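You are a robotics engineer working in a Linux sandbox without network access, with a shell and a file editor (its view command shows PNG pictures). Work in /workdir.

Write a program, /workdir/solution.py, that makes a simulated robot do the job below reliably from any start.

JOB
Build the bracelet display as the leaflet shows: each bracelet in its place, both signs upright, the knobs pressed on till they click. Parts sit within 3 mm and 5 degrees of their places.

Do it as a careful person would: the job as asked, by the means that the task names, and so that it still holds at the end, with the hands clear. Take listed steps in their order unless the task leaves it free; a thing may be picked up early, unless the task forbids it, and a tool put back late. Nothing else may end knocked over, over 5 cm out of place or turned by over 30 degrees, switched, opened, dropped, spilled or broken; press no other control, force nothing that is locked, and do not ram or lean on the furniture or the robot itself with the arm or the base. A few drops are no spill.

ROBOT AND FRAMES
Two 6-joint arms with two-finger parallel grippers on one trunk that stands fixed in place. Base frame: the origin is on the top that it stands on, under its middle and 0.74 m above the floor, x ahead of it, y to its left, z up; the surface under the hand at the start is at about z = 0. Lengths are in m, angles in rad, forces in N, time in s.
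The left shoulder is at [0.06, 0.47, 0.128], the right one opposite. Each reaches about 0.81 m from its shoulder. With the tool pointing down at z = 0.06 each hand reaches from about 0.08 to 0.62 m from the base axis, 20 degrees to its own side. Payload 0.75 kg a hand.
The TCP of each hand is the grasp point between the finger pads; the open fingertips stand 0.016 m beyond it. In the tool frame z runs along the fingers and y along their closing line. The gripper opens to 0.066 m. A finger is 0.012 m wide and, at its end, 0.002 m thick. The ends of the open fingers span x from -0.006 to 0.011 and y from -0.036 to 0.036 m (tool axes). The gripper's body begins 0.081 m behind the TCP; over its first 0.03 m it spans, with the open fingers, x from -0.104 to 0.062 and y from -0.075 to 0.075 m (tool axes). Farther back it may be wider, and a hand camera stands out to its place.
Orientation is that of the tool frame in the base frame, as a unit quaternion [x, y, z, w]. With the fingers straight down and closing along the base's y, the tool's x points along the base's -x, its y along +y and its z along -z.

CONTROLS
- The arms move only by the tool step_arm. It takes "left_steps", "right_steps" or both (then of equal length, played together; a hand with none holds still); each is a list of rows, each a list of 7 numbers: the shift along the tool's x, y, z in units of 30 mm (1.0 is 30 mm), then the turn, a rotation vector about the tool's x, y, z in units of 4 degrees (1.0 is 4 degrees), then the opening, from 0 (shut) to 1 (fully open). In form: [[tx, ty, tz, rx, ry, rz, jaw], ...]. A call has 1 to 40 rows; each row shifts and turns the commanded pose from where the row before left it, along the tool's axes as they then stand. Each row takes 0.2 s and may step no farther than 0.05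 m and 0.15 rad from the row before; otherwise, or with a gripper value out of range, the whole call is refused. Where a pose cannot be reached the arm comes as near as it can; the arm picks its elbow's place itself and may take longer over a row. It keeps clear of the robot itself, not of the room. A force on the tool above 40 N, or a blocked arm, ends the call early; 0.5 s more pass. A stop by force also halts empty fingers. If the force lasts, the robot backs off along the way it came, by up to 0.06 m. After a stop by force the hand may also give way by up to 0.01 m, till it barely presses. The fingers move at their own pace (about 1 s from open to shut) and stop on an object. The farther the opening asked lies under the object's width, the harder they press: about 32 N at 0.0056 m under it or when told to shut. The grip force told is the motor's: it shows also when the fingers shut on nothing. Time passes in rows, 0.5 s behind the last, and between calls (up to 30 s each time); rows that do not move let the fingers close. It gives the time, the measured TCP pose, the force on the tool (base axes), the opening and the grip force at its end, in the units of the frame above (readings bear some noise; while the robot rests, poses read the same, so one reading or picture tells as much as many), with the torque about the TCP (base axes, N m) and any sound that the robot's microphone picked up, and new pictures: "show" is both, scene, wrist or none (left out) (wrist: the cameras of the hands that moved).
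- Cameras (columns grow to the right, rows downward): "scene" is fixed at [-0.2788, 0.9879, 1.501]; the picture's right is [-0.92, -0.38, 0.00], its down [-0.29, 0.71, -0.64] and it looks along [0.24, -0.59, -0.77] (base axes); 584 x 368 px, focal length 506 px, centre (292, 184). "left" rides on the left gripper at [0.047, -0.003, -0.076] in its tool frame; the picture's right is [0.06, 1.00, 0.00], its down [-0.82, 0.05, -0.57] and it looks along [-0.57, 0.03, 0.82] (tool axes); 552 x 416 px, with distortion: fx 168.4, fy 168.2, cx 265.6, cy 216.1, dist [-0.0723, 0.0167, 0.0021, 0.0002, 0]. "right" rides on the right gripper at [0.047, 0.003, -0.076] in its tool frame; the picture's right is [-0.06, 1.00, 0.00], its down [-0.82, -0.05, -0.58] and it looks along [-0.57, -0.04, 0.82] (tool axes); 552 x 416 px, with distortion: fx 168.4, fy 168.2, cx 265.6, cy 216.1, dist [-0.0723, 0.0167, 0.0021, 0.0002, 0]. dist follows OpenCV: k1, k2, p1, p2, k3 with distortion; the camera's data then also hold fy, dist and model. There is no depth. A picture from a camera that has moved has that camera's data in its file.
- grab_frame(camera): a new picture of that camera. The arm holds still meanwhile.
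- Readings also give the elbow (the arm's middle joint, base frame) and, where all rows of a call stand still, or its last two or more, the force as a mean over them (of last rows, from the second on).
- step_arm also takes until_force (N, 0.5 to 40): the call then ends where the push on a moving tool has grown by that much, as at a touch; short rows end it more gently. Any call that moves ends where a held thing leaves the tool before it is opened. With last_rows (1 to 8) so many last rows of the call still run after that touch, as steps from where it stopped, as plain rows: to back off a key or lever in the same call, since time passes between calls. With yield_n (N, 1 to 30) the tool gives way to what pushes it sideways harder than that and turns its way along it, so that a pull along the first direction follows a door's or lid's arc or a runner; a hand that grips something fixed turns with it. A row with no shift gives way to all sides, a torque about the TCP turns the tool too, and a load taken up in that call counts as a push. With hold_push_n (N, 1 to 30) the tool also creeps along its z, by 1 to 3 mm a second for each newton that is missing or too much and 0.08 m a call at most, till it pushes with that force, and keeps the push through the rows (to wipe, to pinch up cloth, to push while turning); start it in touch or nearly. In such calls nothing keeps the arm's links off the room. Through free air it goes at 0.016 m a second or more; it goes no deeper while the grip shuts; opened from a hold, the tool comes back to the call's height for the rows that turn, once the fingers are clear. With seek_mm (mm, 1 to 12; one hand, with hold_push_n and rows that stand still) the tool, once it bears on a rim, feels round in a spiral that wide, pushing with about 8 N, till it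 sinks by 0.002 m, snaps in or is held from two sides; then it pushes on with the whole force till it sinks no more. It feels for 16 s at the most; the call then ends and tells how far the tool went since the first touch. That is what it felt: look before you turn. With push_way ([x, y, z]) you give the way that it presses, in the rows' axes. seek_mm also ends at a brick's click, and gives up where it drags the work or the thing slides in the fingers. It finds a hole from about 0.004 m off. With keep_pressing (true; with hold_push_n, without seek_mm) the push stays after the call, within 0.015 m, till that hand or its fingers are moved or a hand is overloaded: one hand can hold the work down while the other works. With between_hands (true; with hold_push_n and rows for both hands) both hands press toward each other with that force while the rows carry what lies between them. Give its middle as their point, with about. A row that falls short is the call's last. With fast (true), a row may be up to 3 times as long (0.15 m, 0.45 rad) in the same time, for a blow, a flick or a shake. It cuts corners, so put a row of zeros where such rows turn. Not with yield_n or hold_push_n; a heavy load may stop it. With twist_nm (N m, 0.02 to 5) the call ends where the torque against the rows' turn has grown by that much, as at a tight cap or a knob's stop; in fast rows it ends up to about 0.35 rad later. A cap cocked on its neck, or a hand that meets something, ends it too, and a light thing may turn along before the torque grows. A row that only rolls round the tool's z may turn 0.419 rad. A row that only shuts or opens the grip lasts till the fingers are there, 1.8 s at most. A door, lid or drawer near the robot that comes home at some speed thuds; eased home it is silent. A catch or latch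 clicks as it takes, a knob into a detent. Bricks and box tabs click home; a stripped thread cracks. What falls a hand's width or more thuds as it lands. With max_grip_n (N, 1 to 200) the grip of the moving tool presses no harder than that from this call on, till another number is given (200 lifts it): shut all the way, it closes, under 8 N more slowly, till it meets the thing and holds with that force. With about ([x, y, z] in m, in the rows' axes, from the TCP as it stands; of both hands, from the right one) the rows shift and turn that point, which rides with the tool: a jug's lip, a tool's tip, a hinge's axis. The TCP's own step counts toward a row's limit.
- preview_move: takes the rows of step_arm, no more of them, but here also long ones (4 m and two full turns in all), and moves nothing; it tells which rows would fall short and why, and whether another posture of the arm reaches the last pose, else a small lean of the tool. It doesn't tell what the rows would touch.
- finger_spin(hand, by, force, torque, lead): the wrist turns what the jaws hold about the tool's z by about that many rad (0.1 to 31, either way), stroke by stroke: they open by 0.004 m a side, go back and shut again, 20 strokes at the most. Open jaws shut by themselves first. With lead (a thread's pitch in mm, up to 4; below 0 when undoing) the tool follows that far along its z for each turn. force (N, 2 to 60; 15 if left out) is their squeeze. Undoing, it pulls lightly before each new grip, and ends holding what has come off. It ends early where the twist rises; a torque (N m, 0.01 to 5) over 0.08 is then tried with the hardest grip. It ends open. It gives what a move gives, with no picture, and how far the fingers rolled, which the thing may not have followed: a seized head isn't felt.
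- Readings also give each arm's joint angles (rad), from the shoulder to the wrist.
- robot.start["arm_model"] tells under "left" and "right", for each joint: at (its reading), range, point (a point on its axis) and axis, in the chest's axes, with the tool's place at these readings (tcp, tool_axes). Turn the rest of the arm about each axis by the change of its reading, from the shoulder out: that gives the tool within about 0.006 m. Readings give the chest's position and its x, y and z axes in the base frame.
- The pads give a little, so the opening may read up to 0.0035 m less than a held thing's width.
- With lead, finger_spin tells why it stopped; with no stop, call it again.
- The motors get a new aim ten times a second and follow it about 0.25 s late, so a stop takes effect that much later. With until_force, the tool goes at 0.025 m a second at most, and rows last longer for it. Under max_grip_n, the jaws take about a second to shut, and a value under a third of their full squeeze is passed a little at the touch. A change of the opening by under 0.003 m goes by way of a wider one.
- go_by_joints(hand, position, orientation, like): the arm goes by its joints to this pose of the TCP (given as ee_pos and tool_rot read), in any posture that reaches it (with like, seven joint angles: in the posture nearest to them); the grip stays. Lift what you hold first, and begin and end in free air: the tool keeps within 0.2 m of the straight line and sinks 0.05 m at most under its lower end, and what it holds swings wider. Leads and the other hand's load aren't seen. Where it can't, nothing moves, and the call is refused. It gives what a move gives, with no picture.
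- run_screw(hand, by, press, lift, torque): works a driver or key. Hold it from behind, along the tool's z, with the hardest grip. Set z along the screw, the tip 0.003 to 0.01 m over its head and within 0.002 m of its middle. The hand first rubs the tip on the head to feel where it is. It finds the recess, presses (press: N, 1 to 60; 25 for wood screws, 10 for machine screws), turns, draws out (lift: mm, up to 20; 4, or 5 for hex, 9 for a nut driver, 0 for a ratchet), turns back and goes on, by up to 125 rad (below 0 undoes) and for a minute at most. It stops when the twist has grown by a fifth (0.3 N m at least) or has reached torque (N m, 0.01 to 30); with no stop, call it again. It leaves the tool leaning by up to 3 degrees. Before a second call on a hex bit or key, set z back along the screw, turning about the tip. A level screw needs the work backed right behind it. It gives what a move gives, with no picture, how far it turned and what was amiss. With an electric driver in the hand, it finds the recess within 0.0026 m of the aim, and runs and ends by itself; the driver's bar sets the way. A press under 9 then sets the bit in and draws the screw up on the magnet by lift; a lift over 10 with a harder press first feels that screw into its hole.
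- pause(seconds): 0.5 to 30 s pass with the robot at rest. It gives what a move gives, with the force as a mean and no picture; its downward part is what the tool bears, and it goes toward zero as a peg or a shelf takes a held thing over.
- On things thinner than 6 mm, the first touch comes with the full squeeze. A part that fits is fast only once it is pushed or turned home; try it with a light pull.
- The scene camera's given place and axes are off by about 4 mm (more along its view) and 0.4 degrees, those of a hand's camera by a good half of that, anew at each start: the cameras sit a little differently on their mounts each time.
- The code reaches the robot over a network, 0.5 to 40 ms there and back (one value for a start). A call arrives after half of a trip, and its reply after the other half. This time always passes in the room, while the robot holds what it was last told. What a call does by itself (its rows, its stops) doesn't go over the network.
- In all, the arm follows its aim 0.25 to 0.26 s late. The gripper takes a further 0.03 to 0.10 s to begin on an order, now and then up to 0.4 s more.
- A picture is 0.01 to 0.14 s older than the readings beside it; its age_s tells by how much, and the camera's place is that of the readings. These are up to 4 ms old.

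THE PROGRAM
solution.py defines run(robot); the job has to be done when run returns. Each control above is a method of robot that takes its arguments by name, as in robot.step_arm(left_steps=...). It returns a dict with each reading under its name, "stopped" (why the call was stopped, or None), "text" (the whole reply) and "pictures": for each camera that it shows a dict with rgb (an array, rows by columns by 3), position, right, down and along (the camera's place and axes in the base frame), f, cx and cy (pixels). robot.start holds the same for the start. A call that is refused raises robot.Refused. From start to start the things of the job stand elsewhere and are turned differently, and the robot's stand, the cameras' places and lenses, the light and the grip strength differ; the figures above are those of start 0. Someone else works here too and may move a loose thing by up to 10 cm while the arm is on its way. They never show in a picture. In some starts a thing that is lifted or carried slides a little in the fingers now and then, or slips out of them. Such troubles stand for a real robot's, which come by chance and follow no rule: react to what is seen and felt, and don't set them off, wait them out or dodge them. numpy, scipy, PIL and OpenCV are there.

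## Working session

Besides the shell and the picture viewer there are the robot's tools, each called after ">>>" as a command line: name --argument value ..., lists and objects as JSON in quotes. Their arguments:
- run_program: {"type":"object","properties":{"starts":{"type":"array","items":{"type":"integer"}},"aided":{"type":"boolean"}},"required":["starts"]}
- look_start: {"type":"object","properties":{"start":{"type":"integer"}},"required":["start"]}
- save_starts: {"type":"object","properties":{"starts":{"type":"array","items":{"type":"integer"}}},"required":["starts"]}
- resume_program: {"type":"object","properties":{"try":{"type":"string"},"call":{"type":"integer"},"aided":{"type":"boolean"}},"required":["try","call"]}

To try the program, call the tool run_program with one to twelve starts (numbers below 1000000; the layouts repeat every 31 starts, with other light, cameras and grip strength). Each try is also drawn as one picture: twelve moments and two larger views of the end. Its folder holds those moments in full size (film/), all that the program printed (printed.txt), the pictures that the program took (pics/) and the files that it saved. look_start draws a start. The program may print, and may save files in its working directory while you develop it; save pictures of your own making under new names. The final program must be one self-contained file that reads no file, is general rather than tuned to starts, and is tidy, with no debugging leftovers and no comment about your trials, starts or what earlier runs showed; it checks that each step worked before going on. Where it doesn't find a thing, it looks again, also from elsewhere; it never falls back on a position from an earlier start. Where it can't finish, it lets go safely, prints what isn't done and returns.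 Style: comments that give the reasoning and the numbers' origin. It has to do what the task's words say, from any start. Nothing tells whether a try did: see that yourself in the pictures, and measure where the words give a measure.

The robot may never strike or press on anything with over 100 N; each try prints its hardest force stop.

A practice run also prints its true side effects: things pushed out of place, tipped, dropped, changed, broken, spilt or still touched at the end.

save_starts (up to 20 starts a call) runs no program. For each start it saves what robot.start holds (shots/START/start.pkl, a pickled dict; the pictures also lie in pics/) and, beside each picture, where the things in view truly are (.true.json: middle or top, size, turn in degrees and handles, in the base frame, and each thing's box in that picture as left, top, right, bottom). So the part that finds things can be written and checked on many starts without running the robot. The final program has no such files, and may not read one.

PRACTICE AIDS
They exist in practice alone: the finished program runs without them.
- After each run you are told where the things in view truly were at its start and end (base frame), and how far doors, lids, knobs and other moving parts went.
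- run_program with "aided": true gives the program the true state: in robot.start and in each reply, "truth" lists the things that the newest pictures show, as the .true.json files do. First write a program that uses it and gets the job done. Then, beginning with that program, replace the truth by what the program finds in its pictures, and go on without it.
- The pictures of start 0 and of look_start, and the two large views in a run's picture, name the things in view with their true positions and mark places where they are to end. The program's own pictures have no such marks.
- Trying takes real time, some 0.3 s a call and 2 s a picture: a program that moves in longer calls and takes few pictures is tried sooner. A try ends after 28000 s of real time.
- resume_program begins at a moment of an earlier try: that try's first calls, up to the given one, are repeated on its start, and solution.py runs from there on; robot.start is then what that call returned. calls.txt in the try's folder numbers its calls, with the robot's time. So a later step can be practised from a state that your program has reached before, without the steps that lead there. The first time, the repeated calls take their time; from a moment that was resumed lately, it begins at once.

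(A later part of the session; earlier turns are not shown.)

```bash
cd /workdir; wc -l src/*.py; awk 'length>136 {print FILENAME": "FNR}' src/*.py
```

```text
   143 src/10_core.py
   272 src/20_pictures.py
   142 src/22_ringfit.py
   469 src/25_parts.py
   208 src/30_arm.py
   101 src/40_calibration.py
   214 src/50_world.py
   173 src/60_eyes.py
   355 src/70_job.py
  2077 total
```

```bash
cd /workdir && cp -r src src_v12 && grep -H 'VERDICT' runs/046_*/out.txt | cut -c1-140; cat src/70_job.py
```

```text
runs/046_start230/out.txt:VERDICT disp 1.0/0/0/0 disp 1.0/0/-0/0 purp 4.0/0/1/0 teal 1.5/0/0/0 pink 1.4/0/0/0 yell 267.4/-40/176/0 whit 157.
runs/046_start233/out.txt:VERDICT disp 0.0/0/0/0 disp 1.0/0/0/0 purp 1.5/0/-1/0 teal 4.8/0/1/0 pink 2.2/0/0/0 yell 416.8/-40/-13/0 whit 301.
runs/046_start235/out.txt:VERDICT disp 1.0/0/0/0 disp 1.0/0/0/0 purp 1.5/0/0/0 teal 1.5/0/0/0 pink 129.9/-48/-50/41 yell 250.5/-40/161/0 whi
runs/046_start237/out.txt:VERDICT disp 1.3/0/-0/0 disp 1.6/0/-0/0 purp 2.0/0/-2/0 teal 1.8/0/0/0 pink 1.9/0/0/0 yell 255.5/-40/156/0 whit 15
runs/046_start239/out.txt:VERDICT disp 0.9/0/0/0 disp 0.3/0/-0/0 purp 1.2/0/0/0 teal 1.4/0/1/0 pink 2.4/0/0/0 yell 343.8/-40/-118/0 whit 212
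runs/046_start240/out.txt:VERDICT disp 1.0/0/-0/0 disp 0.8/0/-0/0 purp 0.6/0/0/0 teal 0.9/0/-2/0 pink 0.9/0/0/0 yell 258.4/-40/-114/0 whit 1
runs/046_start241/out.txt:VERDICT disp 1.0/0/-0/0 disp 1.0/0/-0/0 purp 1.2/0/-1/0 teal 0.8/0/0/0 pink 0.1/0/-1/0 yell 392.3/-40/161/0 whit 1
runs/046_start243/out.txt:VERDICT disp 0.5/0/-0/0 disp 1.3/0/0/0 purp 0.6/0/1/0 teal 0.2/0/-1/0 pink 0.4/0/-1/180 yell 413.1/-40/-117/0 whit


# ------------------------------------------------------------------ the job

class Job(Eyes):
    """Mounts one part after the other."""

    ATTEMPTS = 24      # a knob that has dropped and lies askew may take a dozen looks and carries

    def see_base(self, views):
        """Measure the base anew, with the rolls and the bar on it: it may have been shifted, and the calibration is a millimetre or
        two out in some postures. The last picture sets its pose; the cameras of the others are put right by it."""
        others = self.world.known(self.base)
        riders = [part for part in self.parts if part.mounted and isinstance(part, (Roll, Bar))]
        level = flat(*self.base.pose[:2, 3], heading(self.base.pose))
        spread = [5 * MM, 5 * MM, 2 * MM, 0.005, 0.005, 0.02]
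        fits = [(view, Fit(self.base, level, [view], spread, 18, others=others, riders=riders)) for view in views]
        fits = [(view, fit.pose) for view, fit in fits if fit.support > 0.6 and fit.shown > 20]
        if fits:
            self.locate(self.base, fits[-1][1])
        for view, pose in fits:
            view.pose, view.covers = self.base.pose @ inverse(pose) @ view.pose, {}
        return bool(fits)

    def chase_base(self, arm):
        """Look round for the base, which isn't where it was; from high enough to be clear of the display, wherever that is."""
        before, self.base.last_seen = self.base.pose, self.base.pose[:3, 3]
        found = self.look_around(self.base, arm, 0.22)
        if self.base.pose[:3, 0] @ before[:3, 0] < 0:      # with its pegs covered it looks the same both ways round
            self.locate(self.base, self.base.pose @ turn(2, np.pi))
        return found

    def seat(self, part):
        """The place or the spare slot on the base in which the part is, if any."""
        for seat in [part.place, *(part.slots or [])]:
            if np.linalg.norm((self.base.pose @ seat - part.pose)[:3, 3]) < 15 * MM:
                return seat

    def see_part(self, part, views, reach, spreads, enough=0.5):
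        """Measure a part that isn't held. Gives the step from where it was thought to be."""
        pose, support = part.measure(views, part.pose, self.world.known(part), reach, spreads)
        # From afar a knob looks much the same however it lies, and so does the bar, flat or rolled; a wrong way fits under 0.9.
        if support < 0.9 and isinstance(part, (Knob, Bar)) and spreads is part.spreads:
            place = flat(*apply(pose, 10 * MM * UP)[:2], heading(pose), 22 * MM * part.on_base())
            pose, support = max((pose, support), part.recognise(views, place, self.world.known(part)), key=lambda fit: fit[1])
        if support < enough:
            part.lose()
            raise Interrupted("it isn't where it was")
        change, part.pose = difference(pose, part.pose), pose
        return change

    def see_held(self, move, lifted=True):
        """Check that the part is still in the fingers, and measure how it sits there."""
        arm, part = move.arm, move.arm.part
        if not self.holds(move):
            raise Interrupted("it isn't in the fingers")
        view = arm.look()
        arm.held = part.measure_held(view, arm.held, self.world.known(part), lifted)
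        part.pose = view.tool @ arm.held
        return view

    @staticmethod
    def holds(move):
        """The pads give by up to 3.5 mm; shut on nothing, the opening reads under 0.5 mm."""
        return move.arm.part is not None and abs(move.arm.opening - move.grip.width) < 5 * MM and move.arm.opening > 0.7 * MM

    def examine(self, part, move):
        """Measure the part from two sides. False if it lies otherwise than the move was planned for."""
        arm, grip, point, seated = move.arm, move.grip, part.pose[:3, 3], self.seat(part) is not None
        hover = shift(z=part.rise(grip)) @ part.pose @ move.approach
        if isinstance(part, Sign):      # its height and tilt show only in its face
            facing = min(wrap(heading(part.pose) - self.bearing(arm, point) + np.array([0.5, -0.5]) * np.pi) / DEG, key=abs)
            bearings = facing + np.array([0, 20, -20, 180, 160, 200])
            corners = part.face(part.pose @ part.middle)[[0, 0, -1, -1], [0, -1, 0, -1]]
            poses = [self.vantage(arm, point + 0.02 * UP, bearings, 40, [0, 45, -45, 90, -90], shown=corners), hover]
        elif not isinstance(part, Bracelet):
            sides = hover @ shift(0, np.array([-60, 60, -35, 35]) * MM, -30 * MM)
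            costs = self.world.cost(arm, sides, grip.opening) + [0, 0, 1, 1]
            poses = [sides[costs.argmin()] if costs.min() < np.inf else None, hover]
        elif seated:      # the roll hides its far half
            poses = [self.vantage(arm, point, side * np.array([70, 45, 20]), 20, side * np.array([70, 115, 25]), 0.14)
                     for side in (1, -1)]
        else:             # straight from above its knot shows best, and an error in the camera's height does no harm
            poses = [self.vantage(arm, point, 0, 0, [0, 45, -45, 90, -90])]
        views = [view for pose in poses for view in self.look_from(arm, pose)] or self.look_from(arm, hover)
        if len(views) < (2 if isinstance(part, Sign) else 1):
            raise Interrupted("no clear view of it")
        if seated and not self.see_base(views) and self.chase_base(arm):
            return False
        change = self.see_part(part, views, 6 * MM if seated else 12 * MM, part.seated_spreads if seated else part.spreads)
        part.mounted = seated and part.in_place(self.base.pose)
        return np.linalg.norm(change[:3]) < 15 * MM and np.linalg.norm(change[3:]) < 12 * DEG

    def take(self, part, move):
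        """Go down round the part, and shut the fingers on it."""
        arm, grip, pose = move.arm, move.grip, part.pose
        rise = part.rise(grip)
        self.travel(arm, shift(z=rise) @ pose @ move.approach)
        arm.settle(shift(z=rise - 18 * MM) @ pose @ move.approach)
        # A last look tells whether things have stayed put; the grasp goes by the better measure from before.
        view = arm.look()
        if part.on_base():
            self.see_base([view])
            pose = part.pose
        else:      # across the view, postures differ by up to 4.5 mm in where they show a thing
            change = self.see_part(part, [view], 10 * MM, [SNUG], 0.3)
            if np.linalg.norm(np.cross(change[:3], unit(pose[:3, 3] - view.pose[:3, 3]))) > 5.5 * MM:
                raise Interrupted("it has been moved")
        part.pose = part.taken_from = pose
        for stop in (move.approach, move.grasp) if grip.back else (move.grasp,):
            arm.follow(arm.line(pose @ stop, 6 * MM))
            if (arm.tool() - pose @ stop)[2, 3] > 5 * MM or np.linalg.norm(arm.settle(pose @ stop)) > 5 * MM:
                raise Interrupted("the fingers are held up")
        held = inverse(arm.tool()) @ pose
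        held[1, 3] -= apply(held @ move.grasp, TIP)[1]      # the fingers centre it
        arm.grip(0)
        arm.part, arm.held = part, held
        self.see_held(move, lifted=False)

    def lower(self, arm, goal, height, step=5 * MM):
        """Take the held part to this height over the goal."""
        arm.follow(arm.line(shift(z=height) @ goal @ inverse(arm.held), step))

    def steady(self, arm, goal, height):
        arm.settle(shift(z=height) @ goal @ inverse(arm.held), arm.held[:3, 3])

    @staticmethod
    def height(arm, goal):
        return (arm.tool() @ arm.held - goal)[2, 3]

    def feel_down(self, arm, goal):
        """Lower the part 5 mm at a time, so that it never presses hard, however it has slid in the fingers. Where it stays
        behind, lift it off, as friction would hold it, and try beside that spot, in a sunflower's spiral, and a little turned."""
        part = arm.part
        while (height := self.height(arm, goal)) > part.home:
            for k in range(16):
                x, y = part.astray * np.sqrt(k / 15) * np.array([np.cos(2.4 * k), np.sin(2.4 * k)])
                heights = height + np.array([3, 3, -1, -5] if k else [-5]) * MM
                arm.follow(arm.solve(goal @ flat(x, y, np.sin(1.7 * k) * DEG, heights) @ inverse(arm.held))[0])
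                if self.height(arm, goal) < max(height - 2.5 * MM, part.home):
                    break
            else:
                return False
        return True

    def insert(self, move):
        """Lower the held part into its place; False if it doesn't go home."""
        slid = move.final and move.grip.pinch
        arm, part, goal = move.arm, move.arm.part, self.base.pose @ move.goal @ shift(-2.5 * MM * slid)
        self.steady(arm, goal, part.depth + 4 * MM)
        if isinstance(part, Bracelet):
            self.lower(arm, goal, 14 * MM, 6 * MM)
            if self.height(arm, goal) > 22 * MM:      # it has caught on the roll
                return False
            self.centre(move)
            return True
        home = self.feel_down(arm, goal)
        if isinstance(part, Knob):
            return self.click(arm, goal)
        if slid:
            self.slide(move, shift(z=max(self.height(arm, goal) - 2.5 * MM, 1.5 * MM)) @ goal, goal[:3, 0])
        elif home:
            self.lower(arm, goal, 0)
        return home or isinstance(part, Sign)      # a slot can't be missed: that sign has slid down in the fingers, and is in

    @staticmethod
    def slide(move, pose, way):
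        """Slide a sign from this pose along its slot, off the stop behind it and up against the other. Let go there, it drops in.

        A pinched sign swivels where a corner meets a stop, so that can't be felt. That is why it is always aimed 2.5 mm over
        one stop and then slid; the swivel takes its foot 3 mm farther.
        """
        arm = move.arm
        tool = shift(*7 * MM * way[:2]) @ pose @ inverse(arm.held)
        arm.follow(arm.line(tool, 2 * MM), still=1)
        if move.grip.pinch:      # in dropping it may come to lean on a rail: a second pinch sets it upright
            arm.grip(8 * MM)
            arm.settle(tool)
            arm.grip(0)

    def centre(self, move):
        """Bring a bracelet round its roll to just over its place. If it touched, it would drag those below along; and it
        may hang up to 6 mm lower than it seems."""
        self.see_held(move)
        self.steady(move.arm, self.base.pose @ move.goal, 6.5 * MM)

    @staticmethod
    def click(arm, goal):
        """Press the knob harder and harder until it is heard to snap on; that takes about 10 N."""
        for force in (0, 4, 8, 12, 16, 20):
            arm.press(goal @ inverse(arm.held), force)
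            if any("snap" in sound or "click" in sound for sound in arm.heard):
                arm.part.mounted = True
                arm.press(arm.tool(), 0)
                return True
        return False

    def release(self, move, goal):
        """Let go of the part, which is now at the goal, and rise clear of it."""
        arm, part = move.arm, move.arm.part
        tool = arm.tool()
        arm.part, part.pose = None, goal
        arm.grip(move.grip.opening)
        back = tool @ inverse(move.grasp) @ move.approach
        if move.grip.back:
            arm.follow(arm.line(shift(z=5 * MM) @ back, 6 * MM))
        arm.follow(arm.line(shift(z=part.rise(move.grip)) @ back, 10 * MM))

    def set_down(self, move, goal):
        """Put the held part down on the table, or back where it was."""
        arm = move.arm
        clear = 20 * MM + (goal[2, 3] > 5 * MM) * arm.part.depth
        self.travel(arm, shift(z=clear) @ goal @ inverse(arm.held))
        self.see_held(move)
        self.steady(arm, goal, clear - 10 * MM)
        self.lower(arm, goal, 0)
        self.release(move, goal)

    def deliver(self, move):
        """Carry the held part to its place and fit it, with the base and the part in one picture."""
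        arm, part = move.arm, move.arm.part
        searched = False
        for _ in range(4):
            self.travel(arm, shift(z=part.depth + 20 * MM) @ self.base.pose @ move.goal @ inverse(arm.held))
            if self.see_base([self.see_held(move)]) or searched:
                arm.heard.clear()
                if self.insert(move):
                    return self.release(move, self.base.pose @ move.goal)
                self.lower(arm, self.base.pose @ move.goal, part.depth + 20 * MM)
                if isinstance(part, Knob):      # it may have tilted in the fingers, which its round outline wouldn't show
                    break
            else:
                searched = self.chase_base(arm)
        raise Interrupted("it doesn't go into its place")

    def carry(self, part, move):
        """Take the held part to the move's goal. If it is only to be set right, a bracelet stays round its roll, and a sign
        that slants stays in its slot."""
        arm, nearly = move.arm, move.final and self.seat(part) is part.place
        off = difference(part.pose, self.base.pose @ part.place)
        if nearly and isinstance(part, Bracelet) and np.linalg.norm(off[3:]) < 20 * DEG:
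            self.lower(arm, part.pose, 10 * MM)
            self.centre(move)
            return self.release(move, self.base.pose @ move.goal)
        if nearly and isinstance(part, Sign) and abs(part.pose[2, 0]) > 3 * DEG:
            self.slide(move, part.pose, -np.sign(part.pose[2, 0]) * part.pose[:3, 0])
            return self.release(move, self.base.pose @ move.goal)
        self.lower(arm, part.pose, part.rise(move.grip), 8 * MM)
        self.see_held(move)
        if move.fitted:
            self.deliver(move)
        else:
            self.set_down(move, move.goal)

    def recover(self, move):
        """After trouble: put back what is still held, or failing that on a free spot, and get the hand clear."""
        arm, part = move.arm, move.arm.part
        for attempt in range(6):
            try:
                if self.holds(move):
                    goal = part.taken_from
                    for spot in self.world.free_spots(part, count=attempt - 1):
                        goal = shift(*(spot - goal[:2, 3]), -apply(goal, np.vstack(part.hull()))[:, 2].min()) @ goal
                    arm.rise(30 * MM)
                    self.set_down(move, goal)
                elif arm.part is not None:
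                    arm.part, part.pose = None, arm.tool() @ arm.held
                    place = self.base.pose @ part.place
                    if np.linalg.norm((part.pose - place)[:2, 3]) < 15 * MM:      # it may have dropped into its place
                        part.pose = place
                    else:
                        part.lose()
                arm.grip(max(move.grip.opening, arm.opening))
                return arm.rise(max(0.14 - apply(arm.tool(), TIP)[2], 30 * MM))
            except Interrupted as trouble:
                print(f"  and then: {trouble}")
        raise Interrupted(f"the {arm.side} hand doesn't get clear")

    def seek(self, part):
        """Find a part that is not known or has been lost. A sign is too thin to be searched for, but it can only stand in a
        slot: once it has been handled, those of the display are tried in turn with that of the holder."""
        handled = part.taken_from is not None
        if isinstance(part, Sign) and handled and (slot := next(part.slots_in_turn)) is not None:
            part.pose = self.base.pose @ slot
        elif not self.look_for(self.holder if isinstance(part, Sign) else part):
            if not handled:
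                raise Interrupted(f"the {part.name} is not to be found")
            part.pose = self.base.pose @ part.place      # it isn't on the table, so it may have dropped into its place

    def mount(self, part):
        """Go on until the part is seen in its place; after any trouble, begin again from how things lie then."""
        for _ in range(self.ATTEMPTS):
            if part.pose is None:
                self.seek(part)
            if part.fallen() and not part.falls:
                raise Interrupted(f"the {part.name} has fallen over")
            move = plan(self.world, part, self.base.pose)
            if move.cost == np.inf:
                print(f"{part.name}: no grasp is in reach and clear")
                part.lose()
                continue
            try:
                self.clear_way(move.arm)
                move.arm.grip(move.grip.opening)
                move.arm.command_known = False      # over a thousand rows, the sum of them drifts by 3 mm
                if self.examine(part, move) and not part.mounted:
                    self.take(part, move)
                    self.carry(part, move)
                    if move.final and not part.mounted:
                        part.times_fitted += 1
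                        self.examine(part, move)
            except Interrupted as trouble:
                print(f"{part.name}: {trouble}")
                if part.pose is not None:
                    part.failed.append(((move.arm, move.grip), move.index))
                self.recover(move)
            if part.mounted:
                return
        raise Interrupted(f"the {part.name} won't go into its place")

    def finish(self):
        """Park the hands. What one of them still holds is first lowered till it rests on something, and let go."""
        for arm in self.arms:
            if arm.part is not None:
                arm.part.pose = arm.tool() @ arm.held
                with contextlib.suppress(Interrupted):      # a stop by force is as good as arriving
                    arm.follow(arm.line(shift(z=-arm.part.bounds()[0][2]) @ arm.tool(), 8 * MM), until_force=15)
                arm.grip(FULL_OPENING)
                arm.part = None
                arm.rise(0.1)
        self.clear_way()

    def share_out(self):
        """Of two parts that are alike, the one farther left goes to the place farther left."""
        for a, b in itertools.combinations(self.parts, 2):
            if a.name == b.name and a.pose is not None and b.pose is not None:
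                if (a.pose[1, 3] > b.pose[1, 3]) != ((self.base.pose @ a.place)[1, 3] > (self.base.pose @ b.place)[1, 3]):
                    a.pose, b.pose = b.pose, a.pose


def run(robot):
    job = Job(robot)
    try:
        job.begin()
        job.share_out()
        for part in job.parts:
            job.mount(part)
    except Interrupted as trouble:
        print(f"Giving up: {trouble}.")
    try:
        job.finish()
    except Interrupted as trouble:
        print(f"The hands could not be parked: {trouble}.")
    missing = [part.name for part in job.parts if not part.mounted]
    print("Not done: " + ", ".join(missing) if missing else "The display is built.")
```

```bash
cd /workdir && cat src/60_eyes.py
```

```text
# ------------------------------------------------------------------ finding the things

class Eyes:
    """Looks with the hand cameras, and keeps the world up to date."""

    SURVEY = [(0.34, 0), (0.16, -12), (0.47, 12)]    # x and lean of the hand: together they show the arm's half of the table
    ASIDE = [0, 0.07, -0.07]                         # each further survey is made from elsewhere
    # Bearing, lean and spin for calibrating: they differ in every joint, and are mirrored for the left arm. The last four are spares.
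    POSTURES = [(0, 10, 70), (-30, 45, -140), (30, 45, -70), (70, 45, -70), (0, -10, 0), (30, 45, 140), (-70, 45, 70),
                (-30, 25, 0), (0, 45, 0), (45, 20, 0), (0, 25, -70)]

    def __init__(self, robot):
        self.robot = robot
        self.arms = [Arm(robot, "right"), Arm(robot, "left")]
        self.world, self.calibration = World(self.arms), Calibration(self.arms)
        self.base, self.leaflet, self.holder, self.parts = Base("base"), Leaflet("leaflet"), Holder("sign holder"), parts_in_order()
        self.world.things = [self.base, self.leaflet, self.holder] + self.parts

    def travel(self, arm, pose):
        """Through free air to the pose."""
        joints, room = arm.solve(pose)
        if room < -0.05:
            raise Interrupted("a pose is out of reach")
        arm.parked = False
        arm.anchor()
        arm.follow(self.world.route(arm, joints), still=1)

    def clear_way(self, arm=None):
        """Every other arm goes aside, and is high enough there to be clear of all that stands on the table."""
        for other in self.arms:
            if other is not arm and not other.parked:
                self.travel(other, hand_pose([0.26, 0.45 * np.sign(other.shoulder[1]), 0.26]))
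                other.parked = True

    def look_from(self, arm, pose):
        """A list with the picture from this pose; an empty one if the arm can't get there."""
        if pose is None:
            return []
        try:
            self.clear_way(arm)
            self.travel(arm, pose)
        except Interrupted:
            return []
        return [arm.look()]

    @staticmethod
    def bearing(arm, point):
        return np.arctan2(*(point - arm.shoulder)[1::-1])

    def vantage(self, arm, point, bearings, lean, spins, lowest=0.115, shown=None):
        """The best pose near this one from which the camera looks at the point; angles in degrees, and the bearing counts from
        the shoulder's. The fingertips stay above the lowest height: that of the tallest loose part, wherever that may be.
        shown: points that nothing may hide."""
        off, bearing, spin, farther = (a.ravel() for a in np.meshgrid([0, 10, -10, 20, -20], bearings, spins, np.arange(0, 0.1, 0.03)))
        distance = 0.1 + farther + max(lowest - point[2], 0.04)
        # The camera sits 76 mm behind the TCP, and 47 mm aside.
        poses = (flat(*point[:2], bearing * DEG + self.bearing(arm, point), point[2]) @ turn(1, np.pi - (lean + off) * DEG)
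                 @ turn(2, spin * DEG) @ shift(-40 * MM, 0, 76 * MM - distance))
        costs = (self.world.cost(arm, poses, arm.opening, [arm.part])
                 + np.abs(off) / 20 + np.abs(bearing - bearing[0]) / 100 + np.abs(spin - spin[0]) / 200 + 10 * farther)
        costs[apply(poses, TIP)[:, 2] < lowest] = np.inf
        if shown is not None:
            costs[self.world.hides(shown, apply(poses, arm.mount[:3, 3]))] = np.inf
        return poses[costs.argmin()] if costs.min() < 4 else None

    def survey(self, arm, aside):
        """Pictures of the arm's half of the table, from 0.24 m up."""
        y = (-0.29 if arm.side == "right" else 0.16) + aside
        for x, lean in self.SURVEY:
            yield from self.look_from(arm, hand_pose([x, y, 0.24], 0, lean * DEG))

    def find(self, thing, views, low=WORK_AREA[0], high=WORK_AREA[1]):
        """Search the pictures for a thing on the table."""
        others = [other for other in self.world.known(thing) if not (thing is self.base and other.mounted or
                                                                     thing is self.holder and isinstance(other, Sign))]
        levels = [0] + [22 * MM] * (isinstance(thing, Part) and thing.taken_from is not None)      # it may have fallen on the base
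        places = [place for level in levels if views for stencils, yaws in thing.patterns()
                  for place in search(views, thing.paint, stencils, yaws, low, high, others, level=level)
                  if not level or self.base.solids[0].distance(self.base.pose, place[1][:3, 3] - 10 * MM * UP) < 0]
        found = []
        for score, place in places:
            near = [view for view in views if view.shows(view.project(apply(place, lathe([(15, 10)], 6)))).any()]
            near = sorted(near, key=lambda view: np.linalg.norm(view.pose[:3, 3] - place[:3, 3]))[:3]
            taken = any(solid.distance(other.pose, place[:3, 3] + 5 * MM * UP) < 0 for other in others for solid in other.solids)
            if near and not taken and score > max(0.3, 0.7 * max(score for score, _ in places)):
                pose, support = thing.recognise(near, place, others)
                found += [(support + 0.3 * score, pose)] * int(support > 0.5)
        if found:
            self.locate(thing, max(found, key=lambda item: item[0])[1])
        return bool(found)

    def locate(self, thing, pose):
        """Note the thing's pose, and that of the parts which stand on it."""
        for part in self.parts:
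            if thing is self.base and part.mounted:
                part.pose = pose @ part.place
            elif thing is self.base and part.pose is not None and part.on_base():
                part.pose = pose @ inverse(thing.pose) @ part.pose
            elif thing is self.holder and isinstance(part, Sign) and not part.mounted:
                part.pose = pose @ Holder.SLOTS[part.name]
        thing.pose = pose

    def look_around(self, thing, arm, lowest=0.115):
        """Look for the thing round the spot where it was last seen; it is moved by 10 cm at most, or has fallen there."""
        spot, views = thing.last_seen, []
        for bearing, lean in ((0, 10), (60, 25), (-60, 25)):
            new = self.look_from(arm, self.vantage(arm, spot, bearing, lean, [0, 45, -45], lowest))
            views += new
            if new and len(views) > 1 and self.find(thing, views, spot[:2] - 0.15, spot[:2] + 0.15):
                return True
        return False

    def look_for(self, thing):
        """Look for a thing that isn't where it was: round that spot with either arm, then all over the table."""
        if thing.last_seen is not None:
            for arm in sorted(self.arms, key=lambda arm: np.linalg.norm(arm.shoulder - thing.last_seen)):
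                if self.look_around(thing, arm):
                    return True
        return any(self.find(thing, [view for arm in self.arms for view in self.survey(arm, aside)]) for aside in self.ASIDE[::-1])

    def calibrate(self, arm, view):
        """Use this picture of the base to calibrate the arm."""
        def best(guesses):
            return max((Fit(self.base, guess, [view], FREE, 16) for guess in guesses), key=lambda fit: fit.support)

        fit = None if self.base.pose is None else best([self.base.pose])
        if fit is None or fit.support < 0.7:
            fit = best([guess for _, place in search([view], WALNUT, Base.stencils, Base.yaws, *WORK_AREA, count=2)
                        for guess in self.base.guesses(place)])
        if fit.support < 0.7 or fit.shown < 80:
            return False
        # An arm that isn't calibrated yet sees the base up to 4 cm off; beyond that it has been moved.
        allowed = 0.02 if self.calibration.pictures(arm) else 0.045
        if self.base.pose is None or np.linalg.norm((fit.pose - self.base.pose)[:2, 3]) > allowed:
            self.calibration.places.append(np.r_[fit.pose[:2, 3], heading(fit.pose)])
        self.calibration.see_base(view, fit, len(self.calibration.places) - 1)
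        self.calibration.solve()
        self.base.pose = self.calibration.base()
        return True

    def begin(self):
        """Calibrate both arms, and find the things."""
        views = []
        for arm in self.arms:
            self.calibration.see_fingers(View(self.robot.start["pictures"][arm.side], arm))
        for arm in self.arms:
            for aside in self.ASIDE:
                for view in self.survey(arm, aside):
                    views.append(view)
                    if not self.calibration.pictures(arm):
                        self.calibrate(arm, view)
                if self.base.pose is not None:
                    break
            else:
                raise Interrupted("the base is not to be found")
            if self.leaflet.pose is None:
                self.find(self.leaflet, [view.update() for view in views])
            for bearing, lean, spin in self.POSTURES:
                if self.calibration.pictures(arm) < 8:
                    pose = self.vantage(arm, self.base.pose[:3, 3] + 0.02 * UP, arm.sign[0] * bearing, lean, [arm.sign[0] * spin], 0.14)
                    for view in self.look_from(arm, pose):
                        self.calibrate(arm, view)
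            if self.calibration.pictures(arm) < 3:
                raise Interrupted(f"the {arm.side} hand's camera doesn't get to see the base")
            self.calibration.review(self.base)
            self.base.pose = self.calibration.base()
        views = [view.update() for view in views]
        for thing in sorted(self.world.things[1:], key=lambda thing: isinstance(thing, (Bracelet, Knob))):      # the large ones first
            if not isinstance(thing, Sign):
                self.find(thing, views)
        self.world.carve(views)
```

```bash
cd /workdir && grep -v '^ *$' runs/046_start230/out.txt | cut -c1-200 | sed -n '1,400p' | grep -n -i 'purple\|pink' | head -60; echo ------; grep -n -i 'teal\|pink' runs/046_start233/out.txt | cut -c1-200 | head -70
```

```text
39:purple c159 r g0 y165 l36 $2.3 
44:!! DROP purple bracelet 25 29 [382.8 -18.2 153.8]
45:!! purple bracelet: injected drop
46:purple c188 l g0 y135 l36 $3.6 
84:pink c322 r g0 y225 l12 $0.9 
89:!! DROP pink bracelet 10 15 [391.3 -14.4 180.6]
90:!! pink bracelet: injected drop
91:pink c344 r g0 y225 l24 $1.5 
95:!! pink bracelet: it isn't in the fingers
96:pink c381 r g0 y195 l24 $1.6 
99:!! pink bracelet: it isn't where it was
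100:!! find pink bracelet [449.7 -43.5 14.5] T[-3.9 1.0 1.8]y-88t29
101:pink c393 r g1 y240 l-24 $4.7 relay[260.0 -60.0] t0
108:pink c415 r g0 y195 l12 $1.2 
110:pink c419 r g0 y195 l24 $1.0 
125:VERDICT disp 1.0/0/0/0 disp 1.0/0/-0/0 purp 4.0/0/1/0 teal 1.5/0/0/0 pink 1.4/0/0/0 yell 267.4/-40/176/0 whit 157.0/-58/-129/0 grey 140.8/-58/-174/0 top  270.2/-100/-30/0 bras 263.9/-110/-0/0 bras 379
------
59:teal c213 r g0 y225 l36 $3.9 
64:!! DROP teal bracelet 4 14 [383.0 -49.1 180.6]
65:!! teal bracelet: injected drop
66:!! find teal bracelet [391.2 42.2 10.9] T[-0.1 -2.4 1.7]y4t25
67:teal c250 l g0 y225 l0 $4.9 relay[100.0 140.0] t0
75:teal c296 r g0 y315 l36 $2.4 
89:pink c342 r g0 y225 l12 $0.7 
94:!! DROP pink bracelet 16 26 [384.5 -86.6 180.9]
95:!! pink bracelet: injected drop
96:!! find pink bracelet [397.8 -124.8 22.0] T[5.8 2.0 -0.5]y123t48
97:pink c382 r g0 y195 l12 $2.2 
99:pink c386 r g0 y165 l-12 $3.2 
102:!! pink bracelet: the fingers are held up
103:pink c402 r g0 y315 l24 $4.0 
106:!! pink bracelet: the fingers are held up
107:pink c435 r g0 y315 l24 $4.3 
109:pink c439 r g0 y135 l12 $2.4 
113:!! pink bracelet: it isn't in the fingers
114:!! find pink bracelet [434.1 -137.3 0.0] T[-0.2 -2.5 10.7]y6t21
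115:pink c481 r g0 y45 l12 $3.7 relay[200.0 -200.0] t0
123:pink c527 r g0 y15 l-12 $0.8 
138:VERDICT disp 0.0/0/0/0 disp 1.0/0/0/0 purp 1.5/0/-1/0 teal 4.8/0/1/0 pink 2.2/0/0/0 yell 416.8/-40/-13/0 whit 301.9/-58/72/0 grey 276.1/-58/154/0 top  234.2/-100/-58/0 bras 133.1/-110/-0/0 bras 22
```

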